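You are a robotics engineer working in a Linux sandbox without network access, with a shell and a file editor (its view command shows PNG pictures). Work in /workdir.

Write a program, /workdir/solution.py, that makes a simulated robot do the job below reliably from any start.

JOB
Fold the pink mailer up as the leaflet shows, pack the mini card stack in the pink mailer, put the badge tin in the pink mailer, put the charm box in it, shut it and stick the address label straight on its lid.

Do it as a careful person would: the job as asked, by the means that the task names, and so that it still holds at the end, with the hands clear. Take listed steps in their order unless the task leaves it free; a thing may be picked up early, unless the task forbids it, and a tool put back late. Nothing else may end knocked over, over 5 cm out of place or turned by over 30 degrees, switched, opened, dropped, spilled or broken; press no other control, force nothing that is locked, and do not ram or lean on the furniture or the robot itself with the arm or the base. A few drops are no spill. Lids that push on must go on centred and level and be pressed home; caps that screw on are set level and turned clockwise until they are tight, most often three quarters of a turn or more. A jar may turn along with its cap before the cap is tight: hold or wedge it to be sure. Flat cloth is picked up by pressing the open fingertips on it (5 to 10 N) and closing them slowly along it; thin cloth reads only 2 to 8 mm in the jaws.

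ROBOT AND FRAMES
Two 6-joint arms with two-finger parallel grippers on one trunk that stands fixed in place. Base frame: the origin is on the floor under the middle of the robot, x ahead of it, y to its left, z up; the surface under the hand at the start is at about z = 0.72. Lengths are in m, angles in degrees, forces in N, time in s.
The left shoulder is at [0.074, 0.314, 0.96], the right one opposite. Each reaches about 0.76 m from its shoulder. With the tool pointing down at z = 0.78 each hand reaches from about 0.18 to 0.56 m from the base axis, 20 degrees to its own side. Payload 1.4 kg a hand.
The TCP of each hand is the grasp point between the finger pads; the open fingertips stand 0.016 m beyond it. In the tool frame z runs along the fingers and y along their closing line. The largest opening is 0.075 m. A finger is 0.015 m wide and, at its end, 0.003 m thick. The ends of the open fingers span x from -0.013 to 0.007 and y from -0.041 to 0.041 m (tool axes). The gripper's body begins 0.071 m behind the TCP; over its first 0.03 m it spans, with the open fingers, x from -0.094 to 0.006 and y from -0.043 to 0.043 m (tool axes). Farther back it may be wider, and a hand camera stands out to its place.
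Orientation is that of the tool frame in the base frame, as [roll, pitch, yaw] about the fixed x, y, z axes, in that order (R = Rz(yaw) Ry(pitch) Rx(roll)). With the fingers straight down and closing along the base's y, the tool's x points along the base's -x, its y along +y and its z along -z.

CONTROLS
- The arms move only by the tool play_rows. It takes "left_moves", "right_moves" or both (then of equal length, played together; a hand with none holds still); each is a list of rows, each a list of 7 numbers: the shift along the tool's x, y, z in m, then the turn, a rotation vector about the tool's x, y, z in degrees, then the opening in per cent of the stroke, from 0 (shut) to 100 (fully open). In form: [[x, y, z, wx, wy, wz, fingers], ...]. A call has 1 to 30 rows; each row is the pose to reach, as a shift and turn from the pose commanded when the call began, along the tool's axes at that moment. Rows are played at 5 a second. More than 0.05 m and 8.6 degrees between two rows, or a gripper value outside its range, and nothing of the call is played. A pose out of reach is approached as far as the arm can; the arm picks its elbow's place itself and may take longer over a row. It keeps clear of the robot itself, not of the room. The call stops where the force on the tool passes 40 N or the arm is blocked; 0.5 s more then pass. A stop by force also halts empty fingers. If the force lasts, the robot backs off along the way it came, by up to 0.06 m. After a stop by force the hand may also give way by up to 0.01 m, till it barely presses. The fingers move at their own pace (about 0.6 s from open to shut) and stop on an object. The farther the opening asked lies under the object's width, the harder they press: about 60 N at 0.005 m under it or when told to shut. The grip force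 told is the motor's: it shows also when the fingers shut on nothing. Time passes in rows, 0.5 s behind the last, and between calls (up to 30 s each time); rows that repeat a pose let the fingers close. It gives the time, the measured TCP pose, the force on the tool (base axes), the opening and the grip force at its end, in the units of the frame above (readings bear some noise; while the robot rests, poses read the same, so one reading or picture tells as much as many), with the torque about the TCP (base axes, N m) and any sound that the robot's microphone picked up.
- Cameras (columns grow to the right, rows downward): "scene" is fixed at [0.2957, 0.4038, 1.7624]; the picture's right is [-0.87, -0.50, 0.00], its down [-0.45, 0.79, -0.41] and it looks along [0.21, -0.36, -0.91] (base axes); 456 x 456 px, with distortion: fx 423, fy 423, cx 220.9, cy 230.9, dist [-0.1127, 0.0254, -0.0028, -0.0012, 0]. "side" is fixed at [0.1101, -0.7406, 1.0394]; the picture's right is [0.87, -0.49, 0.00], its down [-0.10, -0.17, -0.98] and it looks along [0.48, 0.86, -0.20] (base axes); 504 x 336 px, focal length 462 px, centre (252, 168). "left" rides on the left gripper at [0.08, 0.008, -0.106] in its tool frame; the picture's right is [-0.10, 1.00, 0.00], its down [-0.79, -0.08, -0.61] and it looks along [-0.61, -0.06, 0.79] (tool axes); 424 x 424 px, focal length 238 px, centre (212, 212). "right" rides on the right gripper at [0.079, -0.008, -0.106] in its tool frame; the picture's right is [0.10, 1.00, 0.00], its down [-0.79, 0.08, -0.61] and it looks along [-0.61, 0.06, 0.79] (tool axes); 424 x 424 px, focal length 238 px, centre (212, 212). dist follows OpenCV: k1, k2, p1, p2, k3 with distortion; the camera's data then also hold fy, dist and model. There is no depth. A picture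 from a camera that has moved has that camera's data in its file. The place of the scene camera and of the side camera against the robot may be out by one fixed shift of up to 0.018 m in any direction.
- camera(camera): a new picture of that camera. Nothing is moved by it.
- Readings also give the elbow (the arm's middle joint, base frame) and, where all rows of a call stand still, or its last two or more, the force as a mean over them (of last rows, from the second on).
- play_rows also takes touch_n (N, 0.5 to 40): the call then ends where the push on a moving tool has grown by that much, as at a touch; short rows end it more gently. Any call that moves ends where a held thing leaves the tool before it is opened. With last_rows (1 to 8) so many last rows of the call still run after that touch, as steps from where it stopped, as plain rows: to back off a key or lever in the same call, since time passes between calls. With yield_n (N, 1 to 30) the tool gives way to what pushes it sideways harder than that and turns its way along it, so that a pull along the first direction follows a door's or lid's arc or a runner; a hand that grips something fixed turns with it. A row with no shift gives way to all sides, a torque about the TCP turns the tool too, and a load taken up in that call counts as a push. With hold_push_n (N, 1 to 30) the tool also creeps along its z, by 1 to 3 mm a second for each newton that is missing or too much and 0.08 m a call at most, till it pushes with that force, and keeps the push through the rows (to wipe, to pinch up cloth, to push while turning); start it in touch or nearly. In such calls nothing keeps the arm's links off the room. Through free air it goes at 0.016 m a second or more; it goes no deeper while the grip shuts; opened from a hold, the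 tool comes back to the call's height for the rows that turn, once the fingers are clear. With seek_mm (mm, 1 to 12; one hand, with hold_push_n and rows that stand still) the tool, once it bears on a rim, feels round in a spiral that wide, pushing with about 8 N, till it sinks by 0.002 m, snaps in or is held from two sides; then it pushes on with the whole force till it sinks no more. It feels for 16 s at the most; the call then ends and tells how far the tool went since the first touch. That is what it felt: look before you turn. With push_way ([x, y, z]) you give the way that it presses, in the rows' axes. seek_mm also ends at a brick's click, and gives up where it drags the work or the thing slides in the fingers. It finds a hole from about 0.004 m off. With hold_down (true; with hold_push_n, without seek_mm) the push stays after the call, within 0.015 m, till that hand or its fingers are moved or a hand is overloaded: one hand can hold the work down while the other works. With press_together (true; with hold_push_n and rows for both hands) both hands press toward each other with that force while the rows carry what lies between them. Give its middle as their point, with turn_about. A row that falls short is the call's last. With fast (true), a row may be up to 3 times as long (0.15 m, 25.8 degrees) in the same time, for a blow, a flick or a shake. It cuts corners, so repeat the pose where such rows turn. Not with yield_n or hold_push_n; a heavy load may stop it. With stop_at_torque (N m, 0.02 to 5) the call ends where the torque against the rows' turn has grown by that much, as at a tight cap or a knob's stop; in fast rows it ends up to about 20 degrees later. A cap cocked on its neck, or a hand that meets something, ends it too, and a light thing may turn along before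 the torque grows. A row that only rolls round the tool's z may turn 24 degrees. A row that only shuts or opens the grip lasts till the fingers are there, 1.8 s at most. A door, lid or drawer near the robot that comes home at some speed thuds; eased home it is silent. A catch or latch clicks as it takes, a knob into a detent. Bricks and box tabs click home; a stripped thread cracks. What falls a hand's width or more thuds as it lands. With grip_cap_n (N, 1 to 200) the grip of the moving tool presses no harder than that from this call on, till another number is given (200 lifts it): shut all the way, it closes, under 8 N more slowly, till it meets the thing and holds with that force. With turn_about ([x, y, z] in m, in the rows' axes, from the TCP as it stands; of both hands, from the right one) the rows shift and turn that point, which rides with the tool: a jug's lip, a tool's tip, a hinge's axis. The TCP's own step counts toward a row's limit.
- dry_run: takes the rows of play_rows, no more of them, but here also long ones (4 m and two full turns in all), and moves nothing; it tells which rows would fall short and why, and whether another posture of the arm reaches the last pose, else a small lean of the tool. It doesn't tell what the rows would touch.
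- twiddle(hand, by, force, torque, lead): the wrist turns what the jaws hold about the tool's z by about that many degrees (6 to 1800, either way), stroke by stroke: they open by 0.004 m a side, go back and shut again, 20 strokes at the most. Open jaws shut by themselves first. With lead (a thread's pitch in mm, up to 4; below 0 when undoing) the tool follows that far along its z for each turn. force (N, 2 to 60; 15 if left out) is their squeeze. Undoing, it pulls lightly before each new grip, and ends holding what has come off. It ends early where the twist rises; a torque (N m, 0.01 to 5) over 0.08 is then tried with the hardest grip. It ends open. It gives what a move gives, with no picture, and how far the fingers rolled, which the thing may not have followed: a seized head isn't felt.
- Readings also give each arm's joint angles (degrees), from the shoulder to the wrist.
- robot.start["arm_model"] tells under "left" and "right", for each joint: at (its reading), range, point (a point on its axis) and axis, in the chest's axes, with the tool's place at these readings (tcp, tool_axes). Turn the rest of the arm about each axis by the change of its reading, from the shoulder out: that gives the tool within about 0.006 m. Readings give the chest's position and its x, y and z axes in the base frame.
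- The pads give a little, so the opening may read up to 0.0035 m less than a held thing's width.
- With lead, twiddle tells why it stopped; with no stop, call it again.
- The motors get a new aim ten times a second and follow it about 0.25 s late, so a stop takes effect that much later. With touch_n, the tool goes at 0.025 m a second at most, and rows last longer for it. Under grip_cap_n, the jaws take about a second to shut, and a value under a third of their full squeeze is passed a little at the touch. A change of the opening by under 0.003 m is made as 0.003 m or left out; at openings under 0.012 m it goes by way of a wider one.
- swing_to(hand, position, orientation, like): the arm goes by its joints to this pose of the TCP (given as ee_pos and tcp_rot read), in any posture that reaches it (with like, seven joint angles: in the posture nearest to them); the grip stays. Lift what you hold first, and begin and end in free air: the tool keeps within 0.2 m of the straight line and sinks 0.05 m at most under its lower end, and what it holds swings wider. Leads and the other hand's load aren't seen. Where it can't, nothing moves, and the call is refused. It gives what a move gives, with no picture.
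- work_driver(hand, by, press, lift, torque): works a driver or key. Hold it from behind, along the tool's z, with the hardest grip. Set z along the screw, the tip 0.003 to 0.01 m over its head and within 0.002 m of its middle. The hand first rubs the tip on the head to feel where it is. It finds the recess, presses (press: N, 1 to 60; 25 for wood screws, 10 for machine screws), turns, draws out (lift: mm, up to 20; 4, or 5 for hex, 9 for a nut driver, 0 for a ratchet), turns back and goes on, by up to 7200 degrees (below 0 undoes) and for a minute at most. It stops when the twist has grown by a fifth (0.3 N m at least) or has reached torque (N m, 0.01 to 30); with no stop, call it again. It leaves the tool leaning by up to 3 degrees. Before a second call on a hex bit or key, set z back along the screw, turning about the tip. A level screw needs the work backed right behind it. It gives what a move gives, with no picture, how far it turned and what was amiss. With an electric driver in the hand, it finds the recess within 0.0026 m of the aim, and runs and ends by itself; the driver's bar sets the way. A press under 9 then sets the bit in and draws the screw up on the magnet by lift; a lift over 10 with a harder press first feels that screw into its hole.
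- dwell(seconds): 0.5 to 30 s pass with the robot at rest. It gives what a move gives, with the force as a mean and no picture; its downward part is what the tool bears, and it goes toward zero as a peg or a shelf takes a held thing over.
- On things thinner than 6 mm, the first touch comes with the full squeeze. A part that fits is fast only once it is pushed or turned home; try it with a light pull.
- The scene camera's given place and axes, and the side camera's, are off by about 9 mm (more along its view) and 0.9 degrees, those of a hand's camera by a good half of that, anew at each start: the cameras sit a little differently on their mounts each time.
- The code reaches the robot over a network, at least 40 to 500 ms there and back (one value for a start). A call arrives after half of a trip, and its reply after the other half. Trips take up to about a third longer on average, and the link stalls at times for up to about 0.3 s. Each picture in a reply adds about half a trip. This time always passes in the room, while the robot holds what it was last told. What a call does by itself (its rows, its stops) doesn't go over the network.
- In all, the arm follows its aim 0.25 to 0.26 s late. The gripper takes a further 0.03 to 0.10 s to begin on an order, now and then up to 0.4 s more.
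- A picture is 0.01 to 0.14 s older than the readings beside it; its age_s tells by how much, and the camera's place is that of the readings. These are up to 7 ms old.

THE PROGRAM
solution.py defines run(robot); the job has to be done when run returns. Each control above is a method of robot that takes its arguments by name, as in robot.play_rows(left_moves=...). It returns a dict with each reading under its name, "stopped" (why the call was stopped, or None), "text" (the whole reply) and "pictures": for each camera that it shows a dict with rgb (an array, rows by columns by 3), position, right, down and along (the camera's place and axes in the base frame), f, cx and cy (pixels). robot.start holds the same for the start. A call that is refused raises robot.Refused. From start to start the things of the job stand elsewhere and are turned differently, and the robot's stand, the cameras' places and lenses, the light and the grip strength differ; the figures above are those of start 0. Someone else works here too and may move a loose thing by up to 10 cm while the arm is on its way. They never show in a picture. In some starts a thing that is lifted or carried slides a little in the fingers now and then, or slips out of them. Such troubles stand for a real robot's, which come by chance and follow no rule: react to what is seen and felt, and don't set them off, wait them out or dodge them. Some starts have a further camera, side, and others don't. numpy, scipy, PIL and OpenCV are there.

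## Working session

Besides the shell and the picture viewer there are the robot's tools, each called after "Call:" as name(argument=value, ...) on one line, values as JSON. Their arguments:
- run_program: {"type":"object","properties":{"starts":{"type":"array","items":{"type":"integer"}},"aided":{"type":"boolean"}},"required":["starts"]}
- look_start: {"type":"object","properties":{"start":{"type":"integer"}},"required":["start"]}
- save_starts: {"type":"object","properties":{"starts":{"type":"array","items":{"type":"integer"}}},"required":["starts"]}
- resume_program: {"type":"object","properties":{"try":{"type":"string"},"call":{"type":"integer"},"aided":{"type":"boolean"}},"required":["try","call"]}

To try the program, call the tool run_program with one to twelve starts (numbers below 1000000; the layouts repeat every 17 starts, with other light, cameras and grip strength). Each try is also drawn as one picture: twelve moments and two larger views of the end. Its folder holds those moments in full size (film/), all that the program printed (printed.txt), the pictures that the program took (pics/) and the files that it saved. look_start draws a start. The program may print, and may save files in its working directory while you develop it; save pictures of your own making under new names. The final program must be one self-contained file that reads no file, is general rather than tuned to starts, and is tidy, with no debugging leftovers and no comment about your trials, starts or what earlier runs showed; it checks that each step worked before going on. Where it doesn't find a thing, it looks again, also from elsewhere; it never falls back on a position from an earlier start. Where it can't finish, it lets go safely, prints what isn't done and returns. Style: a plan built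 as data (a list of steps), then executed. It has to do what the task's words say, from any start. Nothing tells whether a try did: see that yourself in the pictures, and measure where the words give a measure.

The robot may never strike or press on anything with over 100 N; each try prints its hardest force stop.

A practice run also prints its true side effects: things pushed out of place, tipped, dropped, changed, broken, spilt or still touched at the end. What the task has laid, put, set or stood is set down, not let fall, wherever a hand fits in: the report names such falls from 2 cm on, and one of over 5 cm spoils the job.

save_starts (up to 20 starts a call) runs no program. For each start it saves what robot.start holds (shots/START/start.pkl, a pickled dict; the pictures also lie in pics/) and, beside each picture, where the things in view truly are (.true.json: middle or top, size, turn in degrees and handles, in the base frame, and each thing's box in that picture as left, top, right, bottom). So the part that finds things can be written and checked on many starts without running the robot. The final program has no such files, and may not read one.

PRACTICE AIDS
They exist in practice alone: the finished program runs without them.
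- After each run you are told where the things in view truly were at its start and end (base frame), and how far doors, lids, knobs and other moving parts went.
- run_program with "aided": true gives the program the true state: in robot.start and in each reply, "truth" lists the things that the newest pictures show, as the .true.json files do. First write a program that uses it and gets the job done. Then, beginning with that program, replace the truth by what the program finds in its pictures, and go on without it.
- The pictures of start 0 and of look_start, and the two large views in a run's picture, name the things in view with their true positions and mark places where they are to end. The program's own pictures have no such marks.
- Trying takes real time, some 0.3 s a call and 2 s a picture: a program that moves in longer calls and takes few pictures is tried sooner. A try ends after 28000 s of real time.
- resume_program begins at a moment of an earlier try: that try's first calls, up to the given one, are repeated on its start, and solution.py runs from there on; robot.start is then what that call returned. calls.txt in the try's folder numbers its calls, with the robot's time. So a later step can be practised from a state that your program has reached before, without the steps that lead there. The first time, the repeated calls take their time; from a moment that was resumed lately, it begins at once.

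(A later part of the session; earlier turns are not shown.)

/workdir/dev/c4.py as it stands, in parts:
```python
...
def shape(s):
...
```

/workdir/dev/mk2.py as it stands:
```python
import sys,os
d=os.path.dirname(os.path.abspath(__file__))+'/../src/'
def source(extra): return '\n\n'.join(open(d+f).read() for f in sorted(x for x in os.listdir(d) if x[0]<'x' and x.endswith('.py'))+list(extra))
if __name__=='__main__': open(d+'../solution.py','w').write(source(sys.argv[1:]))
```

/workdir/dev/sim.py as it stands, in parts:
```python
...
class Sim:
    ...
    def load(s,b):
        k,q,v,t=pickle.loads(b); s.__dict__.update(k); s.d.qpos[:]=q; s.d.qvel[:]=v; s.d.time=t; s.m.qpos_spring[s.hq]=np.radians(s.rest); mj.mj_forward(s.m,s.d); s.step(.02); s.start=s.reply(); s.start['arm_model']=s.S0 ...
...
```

View /workdir/start0/pics/000_scene.png

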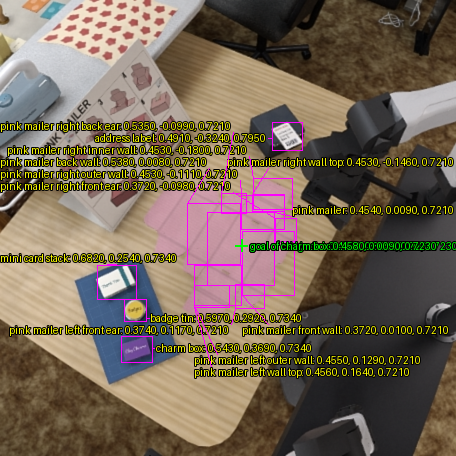

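```bash
cd /workdir; ls -t v | head -70 | tr '\n' ' '; echo; python3 - <<'E'
import json,glob
t=json.load(open(glob.glob('shots/0/pics/*scene.true.json')[0]))
for x in (t if isinstance(t,list) else t.get('things',t)):
    if any(k in x['name'] for k in ('label','goal','card','tin','charm')) or x['name']=='pink mailer': print(x)
E
cat dev/sim.py
```

```text
a.png b.png lay.png c.png 
{'name': 'pink mailer', 'centre': [0.454, 0.009, 0.721], 'size': [0.176, 0.103, 0.003], 'yaw': -91.0, 'tilt': 0, 'foot_top_z': [0.72, 0.723], 'box': [207, 212, 274, 285]}
{'name': 'mini card stack', 'centre': [0.682, 0.254, 0.734], 'size': [0.085, 0.054, 0.016], 'yaw': -122.0, 'tilt': 0, 'foot_top_z': [0.726, 0.742], 'box': [97, 265, 136, 299]}
{'name': 'badge tin', 'centre': [0.597, 0.292, 0.734], 'size': [0.052, 0.052, 0.016], 'yaw': -136.0, 'tilt': 0, 'foot_top_z': [0.726, 0.742], 'box': [124, 299, 146, 321]}
{'name': 'charm box', 'centre': [0.543, 0.369, 0.734], 'size': [0.062, 0.042, 0.016], 'yaw': -131.0, 'tilt': 0, 'foot_top_z': [0.726, 0.742], 'box': [121, 336, 152, 362]}
{'name': 'address label', 'centre': [0.491, -0.324, 0.795], 'size': [0.054, 0.078, 0.0], 'yaw': -122.0, 'tilt': 0, 'foot_top_z': [0.795, 0.796], 'box': [272, 122, 302, 150]}
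"""Local stand-in for the robot: my own rough model, for trying paths before the real simulator."""
import numpy as np, mujoco as mj, pickle, json, glob, cv2, sys, os, copy
from scipy.spatial.transform import Rotation as Rot
from scipy.spatial import ConvexHull
HERE=os.path.dirname(os.path.abspath(__file__))
exec(open(HERE+'/lib0.py').read().split('class Bot')[0]); exec(open(HERE+'/kin.py').read())
KP=np.array([80,80,80,20,20,20.]); KV=np.array([5,5,5,1.5,1.5,1.5]); DEAD=np.array([.27,.68,.42,.4,.5,.4])
STIFF=float(os.environ.get('STIFF',1)); SOLREF=float(os.environ.get('SOLREF',.005)); HEAVY=float(os.environ.get('HEAVY',8)); T=0.0029; H=('left','right'); DT=0.002
f=lambda v:' '.join('%.6g'%x for x in np.ravel(v))
def quat(R): return f(np.roll(Rot.from_matrix(R).as_quat(),1))
def truth_of(s):
    D={}
    for p in glob.glob(f'{HERE}/../shots/{s}/pics/*.true.json'):
        d=json.load(open(p))
        for t in (d if isinstance(d,list) else d.get('things',d)): D[t['name']]=t
    return D
def rect(a0,a1,w): return [(a0,-w),(a1,-w),(a1,w),(a0,w)]
# name: parent, hinge place in parent (u,v), turn of u axis, outline (u out from hinge, v along it) in mm, hinge length
def panels():
    P={'base':(None,(0,0),0,rect(-51.5,51.5,88.2),0)}
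    P['front wall']=('base',(-51.5,0),180,rect(0,62.5,84.9),170)
    P['back wall']=('base',(51.5,0),0,rect(0,63.3,84.9),170)
    P['lid']=('back wall',(63.3,0),0,rect(0,99.8,77.3),154)
    P['tuck flap']=('lid',(99.8,0),0,[(0,-72.5),(38.5,-72.5),(50.5,-67.5),(55.5,-55.5),(55.5,55.5),(50.5,67.5),(38.5,72.5),(0,72.5)],148)
    for n,s in(('left',1),('right',-1)):
        ear=[(0,3.3),(43,3.3),(47,7),(47,44.8),(21.2,59.7),(0,59.7)]
        P[n+' front ear']=('front wall',(0,-s*84.9),-s*90,[(u,s*v) for u,v in ear],58)
        P[n+' back ear']=('back wall',(0,s*84.9),s*90,[(u,-s*v) for u,v in ear],58)
        P[n+' outer wall']=('base',(0,s*88.25),s*90,rect(0,63,53),103)
        P[n+' wall top']=(n+' outer wall',(63,0),0,rect(0,7,49),100)
        P[n+' inner wall']=(n+' wall top',(7,0),0,[(0,-49),(60.4,-46),(60.4,46),(0,49)],96)
        P[n+' lid wing']=('lid',(0,s*77.3),s*90,[(u,-s*v) for u,v in[(0,.8),(12,5.4),(24,11.2),(38,23.6),(53.4,43.6),(53.4,73.3),(0,92.5)]],93)
    return P
PAN=panels()
def finger(sg):
    a=[(x,sg*y,0.016-h) for h,x,y in[(0,-.005,0),(0,.007,0),(0,-.005,.003),(0,.007,.003),(.041,-.031,0),(.041,-.031,.006),(.041,.007,0),(.041,.007,.0145)]]
    b=[(x,sg*y,0.016-h) for h,x,y in[(.041,-.031,0),(.041,-.031,.006),(.041,.007,0),(.041,.007,.0145),(.06,-.084,0),(.06,-.084,.005),(.07,-.094,0),(.07,-.094,.006),(.07,.007,0),(.07,.007,.022)]]
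    return a,b
def hands_model(ch,h):
    """Capsules (link index, a, b, radius) in the model's reference posture."""
    p=ch.pt; t=lambda *v: ch.tcp+ch.R0@A(*v); up=np.cross(ch.ax[2],p[3]-p[2]); up/=np.linalg.norm(up); up*=np.sign(up[2]); cy=.008 if h=='left' else -.008
    return [(1,p[1],p[2],.036),(2,p[2]+0.03*up,p[3],.033),(3,p[3]-.012*ch.ax[3],p[3]+.012*ch.ax[3],.033),(3,p[4]-.012*ch.ax[4],p[4]+.01*ch.ax[4],.031),(4,t(-.044,0,-.2),t(-.044,0,-.15),.03),(5,t(-.044,0,-.15),t(-.044,0,-.105),.03),(5,t(-.02,cy,-.125),t(.07,cy,-.112),.005),(5,t(.08,cy,-.106),t(.088,cy,-.115),.014)]
sh=lambda n:n[0]+n.split('_',1)[1] if '_f1' in n or '_f-' in n or '_cap' in n or 'rail' in n else ''.join(w[0] for w in n.split('_')) if '_' in n else n
class Refused(Exception): pass
class Sim:
    Refused=Refused
    def __init__(s,layout=6,pose=None,err=0,seed=0,mu_table=0.6,mu_card=0.4,mu_finger=1.0,items=True):
        s.layout=layout; s.S0=S=pickle.load(open(f'{HERE}/../shots/{layout}/start.pkl','rb')); s.T0=TR=truth_of(layout); s.rng=np.random.default_rng(seed)
        s.ch={h:Chain(S['arm_model'][h],np.array(S['chest position'])) for h in H}
        m=TR['pink mailer']; x,y,az=pose or (m['centre'][0],m['centre'][1],m['yaw']+90)
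        meshes=[]; s.col={}
        def mesh(n,v): meshes.append(f'<mesh name="{n}" vertex="{f(v)}"/>'); return n
        def body(n):
            par,(u,v),tn,poly,L=PAN[n]; k=n.replace(' ','_')
            g=mesh(k,[(a/1e3,b/1e3,z) for a,b in poly for z in(-T/2,T/2)])
            kids=''.join(body(c) for c in PAN if PAN[c][0]==n)
            geo=f'<geom name="{k}" class="card" type="mesh" mesh="{g}"/>'
            if len(poly)==4 and 'inner' not in n: geo=f'<geom name="{k}" class="card" type="box" pos="{(poly[0][0]+poly[1][0])/2e3} 0 0" size="{(poly[1][0]-poly[0][0])/2e3} {poly[2][1]/1e3} {T/2}"/>'
            if par is None: return f'<body name="{k}" pos="{x} {y} {0.72+T/2}" euler="0 0 {az}" gravcomp="{1-1/HEAVY}"><freejoint name="box"/>{geo}{kids}</body>'
            K=0.0017*57.3*L/100
            return f'<body name="{k}" pos="{u/1e3} {v/1e3} 0" euler="0 0 {tn}" gravcomp="{1-1/HEAVY}"><joint name="{k}" axis="0 -1 0" range="-30 174" stiffness="{K}" damping="{K*0.04}" frictionloss="{K/57.3}" armature="1e-5" solreffriction="0.004 1" solimpfriction="0.99 0.999 0.001"/>{geo}{kids}</body>'
        arms=''; act=''; eq=''
        for h in H:
            ch=s.ch[h]; caps=hands_model(ch,h); o=''; prev=np.zeros(3)
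            for i in range(6):
                o+=f'<body name="{h}{i}" pos="{f(ch.pt[i]-prev)}" gravcomp="1"><inertial pos="{f((ch.pt[min(i+1,5)]-ch.pt[i])/2)}" mass="{[.2,1.3,.9,.45,.35,.4][i]}" diaginertia=".002 .002 .002"/><joint name="{h}{i}" axis="{f(ch.ax[i])}" armature="{.032 if i<3 else .004}" frictionloss="{KP[i]*np.radians(DEAD[i])}" solimpfriction="0.99 0.999 0.001" solreffriction="0.004 1"/>'
                for j,(k,a,b,r) in enumerate(caps):
                    if k==i: o+=f'<geom name="{h}_cap{j}" class="arm" type="capsule" fromto="{f(a-ch.pt[i])} {f(b-ch.pt[i])}" size="{r}"/>'
                prev=ch.pt[i]; act+=f'<position joint="{h}{i}" kp="{KP[i]}" kv="{KV[i]}"/>'
            o+=f'<body name="{h}_tool" pos="{f(ch.tcp-prev)}" quat="{quat(ch.R0)}" gravcomp="1"><inertial pos="-.04 0 -.08" mass=".1" diaginertia="1e-4 1e-4 1e-4"/><geom name="{h}_rail" class="arm" type="mesh" mesh="{mesh(h+"rail",[(a,b,c) for a in(-.094,.006) for b in(-.043,.043) for c in(-.054,-.084)])}"/>'
            for sg in(1,-1):
                o+=f'<body name="{h}_f{sg}" gravcomp="1"><inertial pos="0 0 -.03" mass=".07" diaginertia="5e-5 5e-5 5e-5"/><joint name="{h}_f{sg}" type="slide" axis="0 {sg} 0" range="0 .0375" armature=".5"/>'+''.join(f'<geom name="{h}_f{sg}_{j}" class="arm" type="mesh" mesh="{mesh(f"{h}f{sg}{j}",v)}"/>' for j,v in enumerate(finger(sg)))+'</body>'
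            arms+=o+'</body>'*7
            eq+=f'<joint joint1="{h}_f1" joint2="{h}_f-1" solref=".004 1" solimp=".99 .999 .001"/>'
        for h in H: act+=f'<position name="{h}g" joint="{h}_f1" kp="48000" kv="400" forcerange="-120 120"/>'
        room='<geom name="table" class="room" type="box" pos=".65 0 .7" size=".6 .9 .02" rgba=".72 .6 .42 1"/><geom name="beam" class="room" type="box" pos=".055 0 .85" size=".11 .4 .025" rgba=".2 .2 .2 1"/>'
        if 'address label' in TR:
            l=TR['address label']; room+=f'<body pos="{f(l["centre"][:2])} .757" euler="0 0 {l["yaw"]+90}"><geom name="feeder" class="room" type="box" pos=".044 0 0" size=".06 .059 .037" rgba=".2 .22 .25 1"/><geom name="label" contype="0" conaffinity="0" class="room" type="box" pos="0 0 .038" size=".039 .027 .0005" rgba="1 1 1 1"/></body>'
        s.items=[]
        for n,c in(('mini card stack','.9 .9 .85'),('badge tin','.9 .75 .1'),('charm box','.4 .2 .6')):
            if items and n in TR:
                t=TR[n]; z=np.array(t['size'])/2; s.items.append(n)
                g=f'type="cylinder" size="{z[0]} {z[2]}"' if 'tin' in n else f'type="box" size="{f(z)}"'
                room+=f'<geom class="room" type="box" pos="{f(t["centre"][:2])} .723" euler="0 0 {t["yaw"]}" size=".055 .05 .003" rgba=".15 .25 .45 1"/><body name="{n}" pos="{f(t["centre"])}" euler="0 0 {t["yaw"]}"><freejoint/><geom name="{n}" {g} mass=".04" contype="2" conaffinity="7" friction="{mu_card}" rgba="{c} 1"/></body>'
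        ex=''.join(f'<exclude body1="{a}" body2="{b}"/>' for a,b in[('back_wall','left_lid_wing'),('back_wall','right_lid_wing'),('left_outer_wall','left_inner_wall'),('right_outer_wall','right_inner_wall')])
        xml=f'''<mujoco><option timestep="{DT}" integrator="implicitfast" cone="elliptic" impratio="20"><flag multiccd="enable"/></option>
        <default><geom solref="{SOLREF} 1" solimp=".99 .999 .0003" condim="3"/>
        <default class="card"><geom density="{110*HEAVY}" contype="2" conaffinity="7" friction="{mu_card}" rgba=".88 .6 .7 1"/></default>
        <default class="room"><geom contype="1" conaffinity="6" friction="{mu_table}"/></default>
        <default class="arm"><geom contype="4" conaffinity="3" friction="{mu_finger} .005" condim="4" mass="0" rgba=".15 .15 .16 1"/></default></default>
        <worldbody>{room}{body('base')}{arms}</worldbody><asset>{''.join(meshes)}</asset><contact>{ex}</contact><equality>{eq}</equality><actuator>{act}</actuator></mujoco>'''
        s.m=M=mj.MjModel.from_xml_string(xml); s.d=D=mj.MjData(M)
        for n in PAN: M.body_invweight0[M.body(n.replace(' ','_')).id]*=STIFF
        s.hn=[n for n in PAN if n!='base']; s.hq=np.array([M.joint(n.replace(' ','_')).qposadr[0] for n in s.hn]); s.rest=np.zeros(len(s.hn))
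        s.qa={h:np.array([M.joint(f'{h}{i}').qposadr[0] for i in range(6)]) for h in H}
        s.off={h:s.rng.normal(size=6)*err*A(.3,.4,.6,1.2,1.2,1.5) for h in H}
        s.aim={h:s.ch[h].at.copy() for h in H}; s.flt={h:s.aim[h].copy() for h in H}; s.cmd={h:s.ch[h].fk(s.aim[h]) for h in H}; s.g={h:100. for h in H}; s.gf=dict(s.g); s.cap={h:60 for h in H}
        for h in H:
            D.qpos[s.qa[h]]=np.radians(s.off[h])
            for sg in(1,-1): D.joint(f'{h}_f{sg}').qpos=.0375
        s.latched=set(); s.hits={}; s.n=0; s.film=[]; s.filming=0; s.near={}; s.verbose=True; s.polys=None
        s.cams={c:{k:v for k,v in S['pictures'][c].items() if k!='rgb'} for c in('scene','side') if c in S['pictures']}
        s.step(0.1); s.start=s.reply(); s.start['arm_model']=S['arm_model']; s.start['pictures']={h:s.cam(h,False) for h in H}; s.render=True
    # state
    def snap(s): return pickle.dumps(({k:getattr(s,k) for k in('rest','aim','flt','cmd','g','gf','cap','latched','n')},s.d.qpos.copy(),s.d.qvel.copy(),s.d.time))
    def load(s,b):
        k,q,v,t=pickle.loads(b); s.__dict__.update(k); s.d.qpos[:]=q; s.d.qvel[:]=v; s.d.time=t; s.m.qpos_spring[s.hq]=np.radians(s.rest); mj.mj_forward(s.m,s.d); s.step(.02); s.start=s.reply(); s.start['arm_model']=s.S0['arm_model']
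    def set(s,**a):
        for n,v in a.items():
            i=[''.join(w[0] for w in x.split()) for x in s.hn].index(n); s.rest[i]=v; s.d.qpos[s.hq[i]]=np.radians(v)
        s.m.qpos_spring[s.hq]=np.radians(s.rest); mj.mj_forward(s.m,s.d)
    def q(s,h): return np.degrees(s.d.qpos[s.qa[h]])+s.ch[h].at-s.off[h]
    def ang(s): return dict(zip(s.hn,np.degrees(s.d.qpos[s.hq])))
    def step(s,t):
        M,D=s.m,s.d
        for _ in range(int(round(t/.02))):
            for k,h in enumerate(H):
                s.flt[h]+=(s.aim[h]-s.flt[h])*.12; D.ctrl[6*k:6*k+6]=np.radians(s.flt[h]-s.ch[h].at+s.off[h])
                s.gf[h]+=np.clip(s.g[h]-s.gf[h],-3.4 if s.gf[h]>20 else -1,3.4); D.ctrl[12+k]=s.gf[h]*.000375; M.actuator_forcerange[12+k,0]=-2*min(30,s.cap[h])
            th=np.degrees(D.qpos[s.hq]); r=s.rest
            r[:]=np.maximum(r,np.where(th>7,.5*(th-7),-99)); r+=np.maximum(0,np.where(th>7,.68*(th-7),-99)-r)*.02/11; r[:]=np.minimum(r,th+21)
            for n in('left','right'):
                i=[s.hn.index(n+x) for x in(' outer wall',' wall top',' inner wall')]
                if n not in s.latched and abs(th[i[0]]-90)<8 and th[i].sum()>266: s.latched.add(n); s.sound='click'
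                if n in s.latched: r[i]=90
            M.qpos_spring[s.hq]=np.radians(r); mj.mj_step(M,D,10)
            for g1,g2 in D.contact.geom[:D.ncon]:
                if M.geom_contype[g1]==4 or M.geom_contype[g2]==4:
                    a,b=(g1,g2) if M.geom_contype[g1]==4 else (g2,g1); s.hits[(M.geom(a).name,M.geom(b).name or 'mat')]=1
            if getattr(s,'log',None) and s.log[0]<D.time<s.log[1] and int(D.time/s.log[2]+1e-6)!=int((D.time-.02)/s.log[2]+1e-6):
                t=s.truth()[0]; print('  t%.1f'%D.time,(np.array(t['centre'])*1e3).round(0),round(t['yaw']+90),t['tilt'],' '.join(''.join(w[0] for w in n.split())+'=%.0f'%a for n,a in s.ang().items() if abs(a)>3),' '.join('%s:%s=%.0f'%(sh(a),sh(b),v) for (a,b),v in s.contacts().items()))
            if s.filming and int(D.time/s.filming+1e-6)!=int((D.time-.02)/s.filming+1e-6): s.film.append(s.view())
    def contacts(s,least=1):
        o={}; F=np.zeros(6)
        for i in range(s.d.ncon):
            mj.mj_contactForce(s.m,s.d,i,F); k=tuple(s.m.geom(g).name for g in s.d.contact.geom[i]); o[k]=o.get(k,0)+F[0]
        return {k:round(v,1) for k,v in o.items() if v>least}
    def wrench(s,h):
        J=s.ch[h].fk(s.q(h),True)[2]; return -np.linalg.lstsq(J.T,s.d.actuator_force[6*H.index(h):][:6],rcond=1e-3)[0]
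    def clearance(s):
        M=s.m; G={h:[i for i in range(M.ngeom) if M.geom(i).name.startswith(h) and M.geom_contype[i]==4] for h in H}; best=(1,'','')
        pairs=[(a,b) for a in G['left'] for b in G['right']]+[(a,M.geom('beam').id) for h in H for a in G[h] if 'cap0' not in M.geom(a).name]
        for a,b in pairs:
            if np.linalg.norm(s.d.geom_xpos[a]-s.d.geom_xpos[b])-M.geom_rbound[a]-M.geom_rbound[b]>.06: continue
            d=mj.mj_geomDistance(M,s.d,a,b,.1,None)
            if 0!=d<best[0]: best=(round(d,3),M.geom(a).name,M.geom(b).name)
        return best
    def truth(s):
        D=s.d; o=[]
        for n,k in[('pink mailer','base')]+[(n,n) for n in s.items]:
            b=D.body(k); R=b.xmat.reshape(3,3); o.append({'name':n,'centre':b.xpos.round(4).tolist(),'yaw':round(np.degrees(np.arctan2(R[1,0],R[0,0]))-(90 if k=='base' else 0),1),'tilt':round(np.degrees(np.arccos(min(1,R[2,2]))),1),'size':s.T0[n]['size']})
        for n,a in s.ang().items():
            b=D.body(n.replace(' ','_')); o.append({'name':'pink mailer '+n,'now':round(a,1),'pivot':b.xpos.round(4).tolist(),'axis':(-b.xmat.reshape(3,3)[:,1]).round(3).tolist(),'centre':b.xipos.round(4).tolist()})
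        if 'address label' in s.T0: o.append(s.T0['address label'])
        return o
    def reply(s,stopped=None):
        r={'stopped':stopped,'text':'','time_s':round(s.d.time,1),'pictures':{},'truth':s.truth(),'chest position':s.S0['chest position'],'chest axes':s.S0['chest axes']}
        for k,h in enumerate(H):
            q=s.q(h); p,R=s.ch[h].fk(q); w=s.wrench(h)+s.rng.normal(size=6)*A(.5,.5,.5,.02,.02,.02)
            r.update({h+'_ee_pos':p.round(4).tolist(),h+'_tcp_rot':np.round(rpy_of(R),1).tolist(),h+'_contact_force':w[:3].round(1).tolist(),h+'_wrist_torque':w[3:].round(2).tolist(),h+'_grip_width':round(2*s.d.joint(h+'_f1').qpos[0],4),h+'_finger_force':round(abs(s.d.actuator_force[12+k])/2,1),h+'_joint angles':np.insert(q,2,0).round(1).tolist()})
        if s.__dict__.pop('sound',None): r['sound']='a click'
        return r
    def done(s,stopped=None):
        s.n+=1; return s.reply(stopped)
    def note(s,*a):
        if s.verbose: print('   [sim #%d]'%(s.n+1),*a)
    def check(s):
        c=s.clearance()
        if c[0]<s.near.get('d',1): s.near={'d':c[0],'who':c[1:],'call':s.n+1}
    def play_rows(s,left_moves=None,right_moves=None,fast=False,grip_cap_n=None,touch_n=None):
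        rows={h:np.array(v,float) for h,v in zip(H,(left_moves,right_moves)) if v}; n=len(next(iter(rows.values()))); lim=3 if fast else 1
        for h,v in rows.items():
            w=np.vstack([np.zeros(7),v]); dr=[np.degrees((Rot.from_rotvec(np.radians(a[3:6])).inv()*Rot.from_rotvec(np.radians(b[3:6]))).magnitude()) for a,b in zip(w,w[1:])]
            if len(v)!=n or n>30 or np.linalg.norm(np.diff(w[:,:3],axis=0),axis=1).max()>.05*lim or max(dr)>8.6*lim or v[:,6].min()<0 or v[:,6].max()>100: raise Refused('bad rows')
            if grip_cap_n: s.cap[h]=min(60,grip_cap_n)
        s.step(.2); c0=dict(s.cmd); F0={h:s.wrench(h)[:3] for h in rows}; stopped=None; short=None
        for i in range(n):
            qs={}
            for h,v in rows.items():
                p=c0[h][0]+c0[h][1]@v[i,:3]; R=c0[h][1]@fromrv(v[i,3:6]); q,e=s.ch[h].ik(p,R,s.aim[h])
                if e>3e-3 and not short: short=f'{h} row {i+1} short {e:.3f} q {q.round(0)}'; s.note(short)
                qs[h]=(s.aim[h],q); s.cmd[h]=(p,R); s.g[h]=v[i,6]
            for a in(.5,1):
                for h,(q0,q1) in qs.items(): s.aim[h]=q0+a*(q1-q0)
                s.step(.1)
                for h in rows:
                    if np.linalg.norm(s.wrench(h)[:3])>40 or touch_n and np.linalg.norm(s.wrench(h)[:3]-F0[h])>touch_n: stopped='force on '+h
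                if stopped: break
            s.check()
            if stopped:
                s.note('row',i,{h:s.wrench(h).round(1).tolist() for h in H},s.contacts())
                for h in rows: s.aim[h]=s.q(h); s.cmd[h]=s.ch[h].fk(s.aim[h])
                break
        s.step(.5); r=s.done(stopped)
        if short: r['hand out of reach']=short
        return r
    def swing_to(s,hand,position,orientation,like=None):
        p,R=np.array(position),R_of(orientation); q,e=s.ch[hand].ik(p,R,s.aim[hand] if like is None else np.array(like)[[0,1,3,4,5,6]])
        if e>2e-3: q,e=s.ch[hand].ik(p,R)
        if e>2e-3: raise Refused(f'no way there {e:.3f} {q.round(0)}')
        q0=s.aim[hand]; n=int(np.abs(q-q0).max()/5)+5
        for i in range(1,n+1): s.aim[hand]=q0+(q-q0)*(1-np.cos(np.pi*i/n))/2; s.step(.1); s.check()
        s.cmd[hand]=(p,R); s.step(.5); return s.done()
    def dwell(s,seconds): s.step(seconds); return s.done()
    def cam(s,c,true=True):
        if c not in H: return s.cams[c]
        sg=1 if c=='left' else -1; b=s.d.body(c+'_tool'); p,R=(b.xpos,b.xmat.reshape(3,3)) if true else s.ch[c].fk(s.q(c))
        z=A(-.607,-.06*sg,.792); z/=np.linalg.norm(z); x=A(-.1*sg,1,0); x-=z*(x@z); x/=np.linalg.norm(x)
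        return dict(position=p+R@A(.0795,.008*sg,-.106),right=R@x,down=R@np.cross(z,x),along=R@z,f=238,cx=212,cy=212)
    def camera(s,camera):
        s.step(.2); r=s.done()
        if getattr(s,'render',False):
            size={'scene':(456,456),'side':(504,336)}.get(camera,(424,424)); c=dict(s.cam(camera)); c.update(f=2*c['f'],cx=2*c['cx'],cy=2*c['cy']); r['pictures'][camera]=dict(s.cam(camera,False),dist=None,fy=s.cam(camera)['f'],rgb=cv2.resize(s.draw(c,(2*size[0],2*size[1]),skip=camera+'_cap'),size,interpolation=cv2.INTER_AREA))
        else: r['pictures'][camera]=s.cam(camera,False)
        return r
    # drawing
    def shapes(s):
        M=s.m; s.polys=[]
        for i in range(M.ngeom):
            z=M.geom_size[i]; t=M.geom_type[i]; ring=lambda r,h,n=10:[(r*np.cos(a),r*np.sin(a),h) for a in np.arange(n)*2*np.pi/n]
            if t==6: v=np.array([(a,b,c) for a in(-1,1) for b in(-1,1) for c in(-1,1)])*z
            elif t==5: v=np.array(ring(z[0],z[1],20)+ring(z[0],-z[1],20))
            elif t==3: v=np.array(ring(z[0],z[1]+z[0]*.3,8)+ring(z[0],-z[1]-z[0]*.3,8)+ring(z[0]*.5,z[1]+z[0],8)+ring(z[0]*.5,-z[1]-z[0],8))
            else: k=M.geom_dataid[i]; v=M.mesh_vert[M.mesh_vertadr[k]:][:M.mesh_vertnum[k]].astype(float)
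            F=[]
            for e in np.unique(ConvexHull(v).equations.round(4),axis=0):
                w=v[np.abs(v@e[:3]+e[3])<1e-4]
                if len(w)<3: continue
                c=w-w.mean(0); a=c[0]/np.linalg.norm(c[0]); F.append((e[:3],w[np.argsort(np.arctan2(c@np.cross(e[:3],a),c@a))]))
            s.polys.append(F)
    def draw(s,c,size,skip='zzz',edges=False):
        if s.polys is None: s.shapes()
        W,Hh=size; im=np.full((Hh,W,3),90,'uint8'); zb=np.zeros((Hh,W),'float32'); C=np.array([c['right'],c['down'],c['along']],float); o=np.array(c['position'])
        for i,F in enumerate(s.polys):
            nm=s.m.geom(i).name
            if nm.startswith(skip) or(edges and(nm=='beam' or nm[-4:] in('cap0','cap1'))): continue
            R=s.d.geom_xmat[i].reshape(3,3); t=C@(s.d.geom_xpos[i]-o); CR=C@R; col=s.m.geom_rgba[i,:3]*255
            if edges and s.m.geom_contype[i]==4: col=A(90,120,170) if nm.startswith('left') else A(90,160,110)
            for nrm,w in F:
                v=w@CR.T+t; n=CR@nrm; d=n@v[0]
                if d>=-1e-6 or v[:,2].max()<.02: continue
                if v[:,2].min()<.02:
                    u=[]
                    for a,b in zip(v,np.roll(v,-1,0)):
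                        if a[2]>=.02: u.append(a)
                        if(a[2]<.02)!=(b[2]<.02): u.append(a+(b-a)*(.02-a[2])/(b[2]-a[2]))
                    v=np.array(u)
                uv=v[:,:2]/v[:,2:]*c['f']+(c['cx']-.5,c['cy']-.5); x0,y0=np.clip(np.floor(uv.min(0)),0,size).astype(int); x1,y1=np.clip(np.ceil(uv.max(0))+1,0,size).astype(int)
                if x1<=x0 or y1<=y0: continue
                mk=np.zeros((y1-y0,x1-x0),'uint8'); pts=np.round((uv-(x0,y0))*16).astype('int32'); cv2.fillConvexPoly(mk,pts,1,8,4)
                if edges: cv2.polylines(mk,[pts],True,2,1,8,4)
                iz=np.clip(((np.arange(x0,x1)-c['cx'])[None]*n[0]/c['f']+(np.arange(y0,y1)-c['cy'])[:,None]*n[1]/c['f']+n[2])/d,1/v[:,2].max(),1/v[:,2].min())
                k=(mk>0)&(iz>zb[y0:y1,x0:x1]); zb[y0:y1,x0:x1][k]=iz[k]; sh=(A(235,230,225) if col[0]>220 and col[1]<160 and abs(n@CR[:,np.ptp(np.vstack([x for _,x in F]),axis=0).argmin()])<.5 else col)*(.72+.28*((R@nrm)@A(-.35,-.3,.88)))
                im[y0:y1,x0:x1][k]=sh; im[y0:y1,x0:x1][k&(mk==2)]=sh*(.5 if edges else .9)
        return im
    eye=(-150,35,.62); focus=(0,0,.06); vsize=(330,270)
    def view(s,eye=None,focus=None):
        az,el,dist=eye or s.eye; z=-(rot('z',az)@rot('y',-el))[:,0]; x=np.cross(z,A(0,0,1)); x/=np.linalg.norm(x); b=s.d.body('base').xpos
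        t=A(b[0],b[1],.72)+(focus or s.focus); W,Hh=s.vsize
        im=s.draw(dict(position=t-dist*z,right=x,down=np.cross(z,x),along=z,f=W*1.5,cx=W/2,cy=Hh/2),s.vsize,edges=True)
        cv2.putText(im,'#%d %.1fs'%(s.n+1,s.d.time),(3,12),0,.4,(255,255,0)); return im
    def sheet(s,path,ims=None,cols=4,most=16):
        ims=ims or s.film
        if len(ims)>most: ims=[ims[int(round(i))] for i in np.linspace(0,len(ims)-1,most)]
        ims=list(ims)+[ims[0]*0]*(-len(ims)%cols); cv2.imwrite(path,np.vstack([np.hstack(ims[i:i+cols]) for i in range(0,len(ims),cols)])[...,::-1])
if __name__=='__main__':
    import time
    s=Sim(6); t=time.time(); s.dwell(2); print(time.time()-t, sum(s.m.body(n.replace(' ','_')).mass[0] for n in PAN))
    a=s.view((-150,50,.9)); s.set(fw=90,bw=90,rfe=90,rbe=90,lfe=80,lbe=70,row=90,rwt=90,riw=90,low=30,lwt=30,liw=30,rlw=90,llw=90,tf=100); s.step(.5); t=time.time()
    s.sheet(HERE+'/../v/a.png',[a,s.view(),s.view((-90,10,.9)),s.view((180,85,.6))]); print(time.time()-t, {k:round(v) for k,v in s.ang().items()})
```

```bash
cd /workdir; ls shots/*/pics/*side*.png | tr '\n' ' '; python3 - <<'E'
import cv2,glob,numpy as np
fs=sorted(glob.glob('shots/*/pics/*side*.png'))
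ims=[cv2.resize(cv2.imread(f),None,fx=.8,fy=.8,interpolation=cv2.INTER_AREA) for f in fs[:12]]
h=min(i.shape[0] for i in ims); w=min(i.shape[1] for i in ims)
ims=[cv2.resize(i,(400,267)) for i in ims]; ims+=[ims[0]*0]*(-len(ims)%4)
cv2.imwrite('v/a.png',np.vstack([np.hstack(ims[i:i+4]) for i in range(0,len(ims),4)]))
E
```

```text
shots/0/pics/000_side.png shots/1/pics/000_side.png shots/10/pics/000_side.png shots/11/pics/000_side.png shots/12/pics/000_side.png shots/13/pics/000_side.png shots/14/pics/000_side.png shots/15/pics/000_side.png shots/16/pics/000_side.png shots/2/pics/000_side.png shots/3/pics/000_side.png shots/4/pics/000_side.png shots/5/pics/000_side.png shots/6/pics/000_side.png shots/7/pics/000_side.png shots/8/pics/000_side.png shots/9/pics/000_side.png 
```

View /workdir/v/a.png

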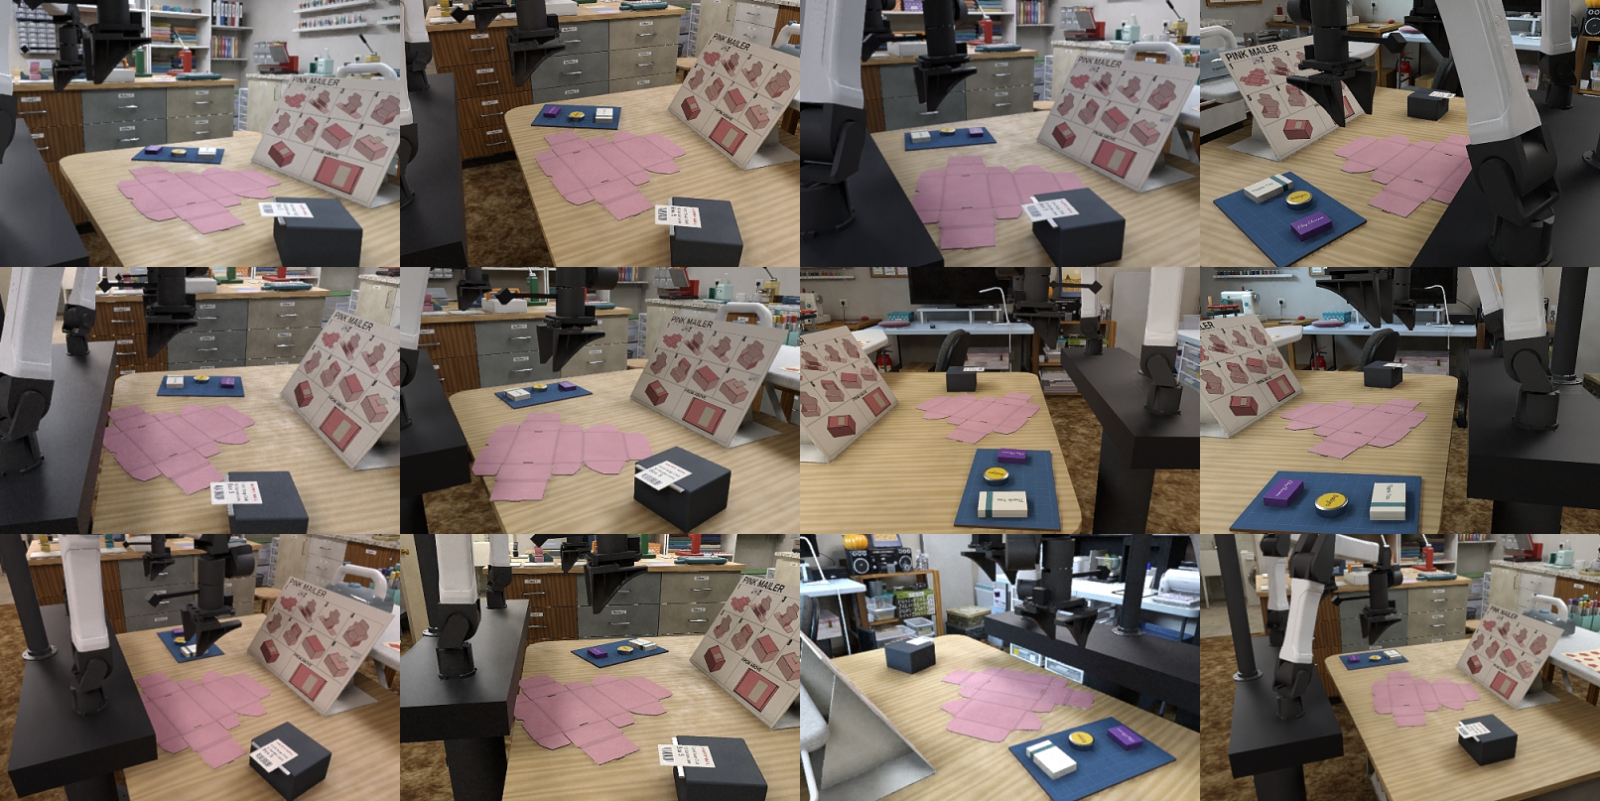

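```bash
cd /workdir; python3 - <<'E'
import cv2,glob,numpy as np
out=[]
for s in range(17):
    best=None
    for cam in ('side','scene','left','right'):
        im=cv2.imread(f'shots/{s}/pics/000_{cam}.png'); f=cv2.GaussianBlur(im,(0,0),.7).astype(float); b,g,r=f[...,0],f[...,1],f[...,2]
        m=((r>1.45*g)&(abs(b-g)<.22*g)&(r>70)).astype('uint8')
        m=cv2.morphologyEx(m,cv2.MORPH_CLOSE,np.ones((3,3)))
        cs,h=cv2.findContours(m,cv2.RETR_CCOMP,cv2.CHAIN_APPROX_SIMPLE)
        for i,c in enumerate(cs):
            hull=cv2.convexHull(c); a=cv2.contourArea(hull); q=cv2.approxPolyDP(hull,.04*cv2.arcLength(hull,True),True)
            if len(q)==4 and 300<a<6000 and h[0][i][3]<0:
                mk=np.zeros_like(m); cv2.fillConvexPoly(mk,hull,1); share=m[mk>0].mean()
                if .55<share<.85 and (best is None or a>best[0]): best=(a,im,q[:,0].astype('float32'),cam)
    if best:
        a,im,q,cam=best; c=q.mean(0); q=q[np.argsort(np.arctan2(*(q-c).T[::-1]))]
        H=cv2.getPerspectiveTransform(q,np.float32([(40,50),(220,50),(220,155),(40,155)])); o=cv2.warpPerspective(im,H,(260,190),flags=cv2.INTER_CUBIC); cv2.putText(o,f'{s} {cam}',(3,185),0,.5,(0,255,0)); out.append(o)
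out+=[out[0]*0]*(-len(out)%5)
cv2.imwrite('v/a.png',np.vstack([np.hstack(out[i:i+5]) for i in range(0,len(out),5)]))
E
```

```text
(no output)
```

View /workdir/v/a.png

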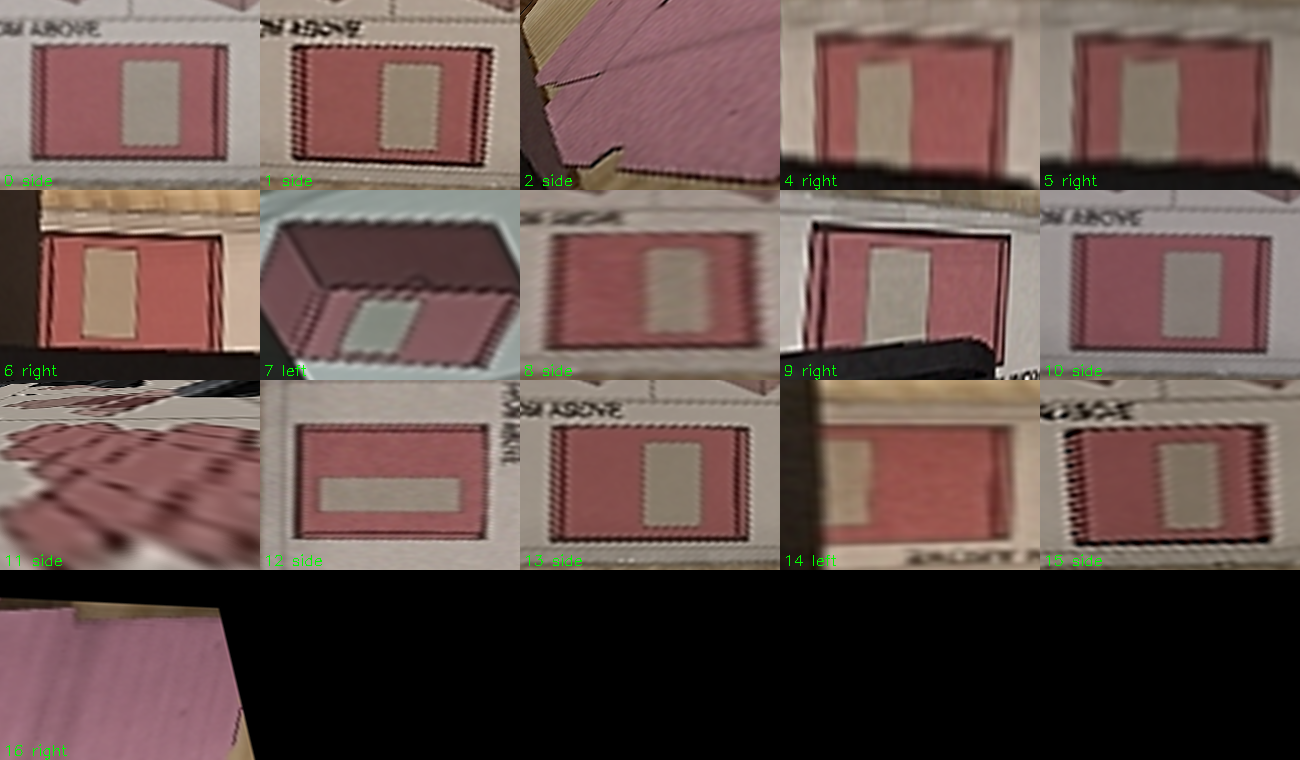

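```bash
cd /workdir
ls -d runs/042*; for s in 23 40 57; do [ -d runs/042_start$s ] && grep -v 'look\|CHECK\|thread' runs/042_start$s/out.txt | tail -22 | sed "s/'foot_top_z'/ft/; s/'centre'/c/; s/'yaw'/y/; s/'tilt'/t/" | cut -c1-190; done | head -50; cat dev/loc2.py dev/plan.py dev/f3.py
```

```text
runs/042_start14
runs/042_start15
runs/042_start21
runs/042_start34
runs/042_start6
"""python3 dev/loc2.py START file... [k=v]: run src on the mock; film -> v/a.png"""
import sys,os; sys.path.insert(0,os.path.dirname(__file__))
from sim import *
from mk2 import source
def program(start,*files):
    os.makedirs('/tmp/l_start%s'%start,exist_ok=True); os.chdir('/tmp/l_start%s'%start)
    G={'__name__':'sol'}; open('sol.py','w').write(source(files)); exec(compile(source(files),'/tmp/l_start%s/sol.py'%start,'exec'),G); G['say']=print; return G
def report(s): print('near',s.near,'hits',sorted(set((a[0]+a.split('_',1)[1],b) for a,b in s.hits if not(a.split('_')[1][0]=='f' and a[-1]=='0' and b.replace('_',' ') in list(PAN)+['table']))))
if __name__=='__main__':
    kw={a.split('=')[0]:eval(a.split('=',1)[1]) for a in sys.argv if '=' in a}; film=kw.pop('film',1); eye=kw.pop('eye',None); win=kw.pop('win',None); over=kw.pop('G',{}); log=kw.pop('log',None)
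    s=Sim(int(sys.argv[1])%17,**kw); G=program(sys.argv[1],*[a for a in sys.argv[2:] if '=' not in a]); G.update(over); s.filming=film; s.log=log
    if eye: s.eye=eye
    try: G['run'](s)
    finally:
        report(s)
        if s.film: s.sheet(HERE+'/../v/a.png',s.film[int(win[0]/film):int(win[1]/film)] if win else None)
"""planner-only harness: G, cell = setup(layout)"""
import sys,os,pickle,time; sys.path.insert(0,os.path.dirname(__file__))
import numpy as np
from mk2 import source
def load(*files):
    G={'__name__':'sol'}; open('/tmp/sol.py','w').write(source(files)); exec(compile(source(files),'/tmp/sol.py','exec'),G); return G
class R:
    def __init__(s,l): s.start=pickle.load(open(f'/workdir/shots/{l}/start.pkl','rb'))
def fmap(G,f,xs=(330,360,390,420,450),ys=(50,0,-50,-100,-150,-200),azs=(-25,-10,5,20,35),angles={}):
    c=G['Cell'](R(6)); print('      '+' | '.join(f'az {a:<{3*len(ys)-4}}' for a in azs)); print('      '+' | '.join(' '.join('%2d'%(abs(y)//10) for y in ys) for a in azs))
    for x in xs:
        o=[]
        for az in azs:
            row=[]
            for y in ys:
                c.mailer=G['Mailer'](G['flat_pose'](x,y,az),angles)
                try: row.append('%2d'%min(99,f(c)))
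                except G['Trouble']: row.append(' .')
            o.append(' '.join(row))
        print(f'x {x} '+' | '.join(o))
def room(c,side,stages): return min(c.arms[side].solve(s.poses)[1] for s in stages)
from plan import *
G=load('x_dev.py'); globals().update({k:v for k,v in G.items() if k!='__name__'})
c=Cell(R(6))
def att(c,P):
    R=(inv(flat_pose(0,0,heading_of(c.mailer.pose)))@P)[:3,:3]; tw,ln=atan(R[1,2],R[0,2]),np.degrees(np.arccos(np.clip(-R[2,2],-1,1))); U=inv(attitude(0,tw,ln))[:3,:3]@R
    return f'{wrap(-atan(U[1,0],U[0,0])):.0f}/{tw:.0f}/{ln:.0f}'
def why(c,side,stages,n=3):
    for j,st in enumerate(stages):
        st=st._replace(other=ALONE) if st.other is None else st
        q,room=c.arms[side].solve(st.poses); k=(room>1)&np.isfinite(st.cost)
        if not k.any(): print('    ',j,'unreachable',room.max().round(1)); continue
        M=c.margins(side,q[k],pick(st,k)); w=np.min(list(M.values()),0); cost=c.rate(side,st)[1]
        i=w.argmax(); print('    ',j,'reach',k.sum(),'free',(w>-12).sum(),{n:round(v[i]) for n,v in M.items() if v[i]<0},[(att(c,st.poses[b]),round(cost[b])) for b in np.argsort(cost)[:n] if np.isfinite(cost[b])])
```

```bash
cd /workdir; for s in 21 34; do grep -v 'look\|CHECK\|thread' runs/042_start$s/out.txt | tail -19 | sed "s/'foot_top_z'/ft/; s/'centre'/c/; s/'yaw'/y/; s/'tilt'/t/" | cut -c1-170; done; ls runs/042_start34/pics | tail -40 | grep png | tr '\n' ' '
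```

```text
#63 at {c: [0.507, -0.438, 0.795], y: -90.0, t: 0, ft: [0.795, 0.796]} True in tool [  1.8 -16.7  19.9] w36.1 [-1.1  0.3  1.9]
#66 shut {c: [0.512, -0.439, 0.802], y: -90.0, t: 0, ft: [0.795, 0.81]} True in tool [  0.8 -14.9  22.3] w0.4 [-3.2  1.3  3. ]
#69 peel {c: [0.499, -0.435, 0.805], y: -89.0, t: 10, ft: [0.795, 0.815]} True in tool [ -0.7 -13.   23.6] w0.4 [ 2.   0.6 -4. ]
#72 up {c: [0.49, -0.435, 0.85], y: -89.0, t: 39, ft: [0.826, 0.874]} True in tool [-1.   0.6 27.8] w0.4 [ 0.9 -0.2 -0.3]
#75 over {c: [0.472, -0.039, 0.775], y: -103.0, t: 40, ft: [0.75, 0.8]} True in tool [-1.1  2.4 27.4] w0.4 [-1.1 -3.2  1.2]
#77 watch {c: [0.472, -0.039, 0.775], y: -103.0, t: 40, ft: [0.75, 0.8]} True in tool [-0.1  2.4 28.2] w0.4 [-1.2 -2.2  0. ]
#80 down 45 {c: [0.473, -0.038, 0.751], y: -103.0, t: 40, ft: [0.726, 0.776]} True in tool [-0.2  2.  28.4] w0.4 [-0.7 -1.8  1.3]
#83 down 30 {c: [0.476, -0.04, 0.742], y: -103.0, t: 27, ft: [0.723, 0.76]} True in tool [-0.3 -5.5 27.5] w0.4 [-0.7 -0.3  1.5]
#86 down 18 {c: [0.477, -0.04, 0.735], y: -103.0, t: 15, ft: [0.723, 0.748]} True in tool [ -0.6 -10.9  25.3] w0.4 [-1.8 -2.2  1.8]
#89 down 10 {c: [0.478, -0.041, 0.731], y: -103.0, t: 1, ft: [0.723, 0.739]} True in tool [ -0.3 -14.9  23.9] w0.4 [-1.6 -2.6  1.9]
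#92 down 4 {c: [0.479, -0.041, 0.731], y: -103.0, t: 1, ft: [0.723, 0.739]} True in tool [  0.  -15.2  23.4] w0.4 [-2.5 -2.3  3.4]
#96 pinned {c: [0.479, -0.041, 0.731], y: -103.0, t: 0, ft: [0.723, 0.738]} True in tool [ -0.2 -15.3  23.4] w0.4 [-1.8 -1.5  2.1]
#99 open {c: [0.478, -0.041, 0.729], y: -103.0, t: 0, ft: [0.723, 0.736]} True in tool [ -0.1 -11.7  24. ] w8.4 [ 1.   1.  -1.5]
#102 back 8 {c: [0.477, -0.04, 0.725], y: -103.0, t: 0, ft: [0.723, 0.727]} True in tool [ -3.  -16.   30.2] w8.4 [ 1.5  2.6 -1.7]
#105 back 16 {c: [0.476, -0.04, 0.724], y: -103.0, t: 0, ft: [0.723, 0.725]} True in tool [ -1.7 -19.1  37. ] w8.4 [ 1.8  1.7 -1. ]
#108 back 28 {c: [0.476, -0.04, 0.724], y: -103.0, t: 0, ft: [0.723, 0.725]} True in tool [ -0.  -26.4  46.4] w8.4 [ 1.4  2.3 -3.2]
#112 wiped {c: [0.444, -0.033, 0.724], y: -106.0, t: 0, ft: [0.723, 0.725]} True in tool [  4.5 518.2 210.2] w8.4 [-0.5  1.3 -1.4]
#115 end {c: [0.443, -0.033, 0.724], y: -106.0, t: 0, ft: [0.723, 0.725]} True in tool [  5.6 518.2 209.4] w8.4 [-1.2  0.5 -0.5]
#115 t168 done | [433. -30. 722.] -17.0 0 
#62 at {c: [0.491, -0.324, 0.795], y: -122.0, t: 0, ft: [0.795, 0.796]} True in tool [ -0.5 -19.2  25.8] w35.9 [-1.1  0.8  0.8]
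#65 shut {c: [0.492, -0.325, 0.801], y: -122.0, t: 0, ft: [0.795, 0.808]} True in tool [  1.7 -17.7  25.2] w1.5 [-3.6  2.2  3.3]
#68 peel {c: [0.482, -0.323, 0.806], y: -122.0, t: 12, ft: [0.795, 0.816]} True in tool [  2.9 -15.1  27.1] w0.2 [ 1.   0.6 -0.9]
#71 up {c: [0.472, -0.314, 0.847], y: -122.0, t: 39, ft: [0.822, 0.871]} True in tool [ 2.8 -0.7 30.4] w0.2 [-0.8 -0.6 -1.7]
#74 over {c: [0.464, 0.006, 0.778], y: -90.0, t: 40, ft: [0.753, 0.803]} True in tool [ 3.6  0.7 28.3] w0.2 [-1.6 -4.   1.1]
#76 watch {c: [0.464, 0.007, 0.778], y: -90.0, t: 40, ft: [0.753, 0.803]} True in tool [ 3.1  0.9 28.6] w0.2 [-0.7 -2.1 -0.2]
#79 down 45 {c: [0.464, 0.007, 0.752], y: -90.0, t: 40, ft: [0.727, 0.777]} True in tool [ 3.5  1.  28.4] w0.2 [-0.7 -1.4  1.8]
#82 down 30 {c: [0.466, 0.006, 0.741], y: -90.0, t: 26, ft: [0.723, 0.759]} True in tool [ 2.6 -5.9 27.5] w0.2 [-0.6 -1.   1.7]
#85 down 18 {c: [0.468, 0.006, 0.735], y: -90.0, t: 16, ft: [0.723, 0.748]} True in tool [  3.  -11.4  25.7] w0.2 [-1.  -1.6  1.4]
#88 down 10 {c: [0.468, 0.006, 0.733], y: -90.0, t: 1, ft: [0.725, 0.741]} True in tool [  2.9 -15.8  23.3] w0.2 [-1.4 -1.4  1.3]
#91 down 4 {c: [0.469, 0.006, 0.731], y: -91.0, t: 0, ft: [0.723, 0.738]} True in tool [  2.9 -16.1  23.3] w0.2 [-0.3 -2.1  0.7]
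#95 pinned {c: [0.469, 0.006, 0.731], y: -91.0, t: 0, ft: [0.723, 0.739]} True in tool [  3.  -15.9  23.3] w0.2 [-0.2 -1.4  2. ]
#98 open {c: [0.468, 0.006, 0.729], y: -90.0, t: 0, ft: [0.723, 0.735]} True in tool [  1.  -13.2  24. ] w8.4 [ 1.8  2.  -2.1]
#101 back 8 {c: [0.467, 0.006, 0.725], y: -90.0, t: 0, ft: [0.723, 0.727]} True in tool [  0.8 -18.   30.9] w8.4 [ 1.1  1.5 -1.9]
#104 back 16 {c: [0.467, 0.006, 0.723], y: -90.0, t: 0, ft: [0.723, 0.724]} True in tool [  0.8 -20.8  38.5] w8.4 [ 1.6  1.3 -1.1]
#107 back 28 {c: [0.467, 0.006, 0.723], y: -90.0, t: 0, ft: [0.723, 0.724]} True in tool [  1.7 -26.7  46.8] w8.4 [ 1.3  1.4 -2. ]
#111 wiped {c: [0.441, 0.003, 0.723], y: -92.0, t: 0, ft: [0.723, 0.724]} True in tool [ 10.  565.6 210.5] w8.4 [-0.5  2.   0.3]
#114 end {c: [0.44, 0.003, 0.723], y: -92.0, t: 0, ft: [0.723, 0.724]} True in tool [ 11.9 565.3 210.7] w8.4 [-1.9  1.4 -0.5]
#114 t165 done | [429.   6. 721.] -2.0 0 
100_right.png 102_left.png 103_right.png 105_left.png 106_right.png 108_left.png 109_right.png 113_left.png 114_right.png 116_left.png 117_right.png 119_left.png 120_right.png 122_left.png 123_right.png 125_left.png 126_right.png 131_left.png 134_left.png 135_scene.png 
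```

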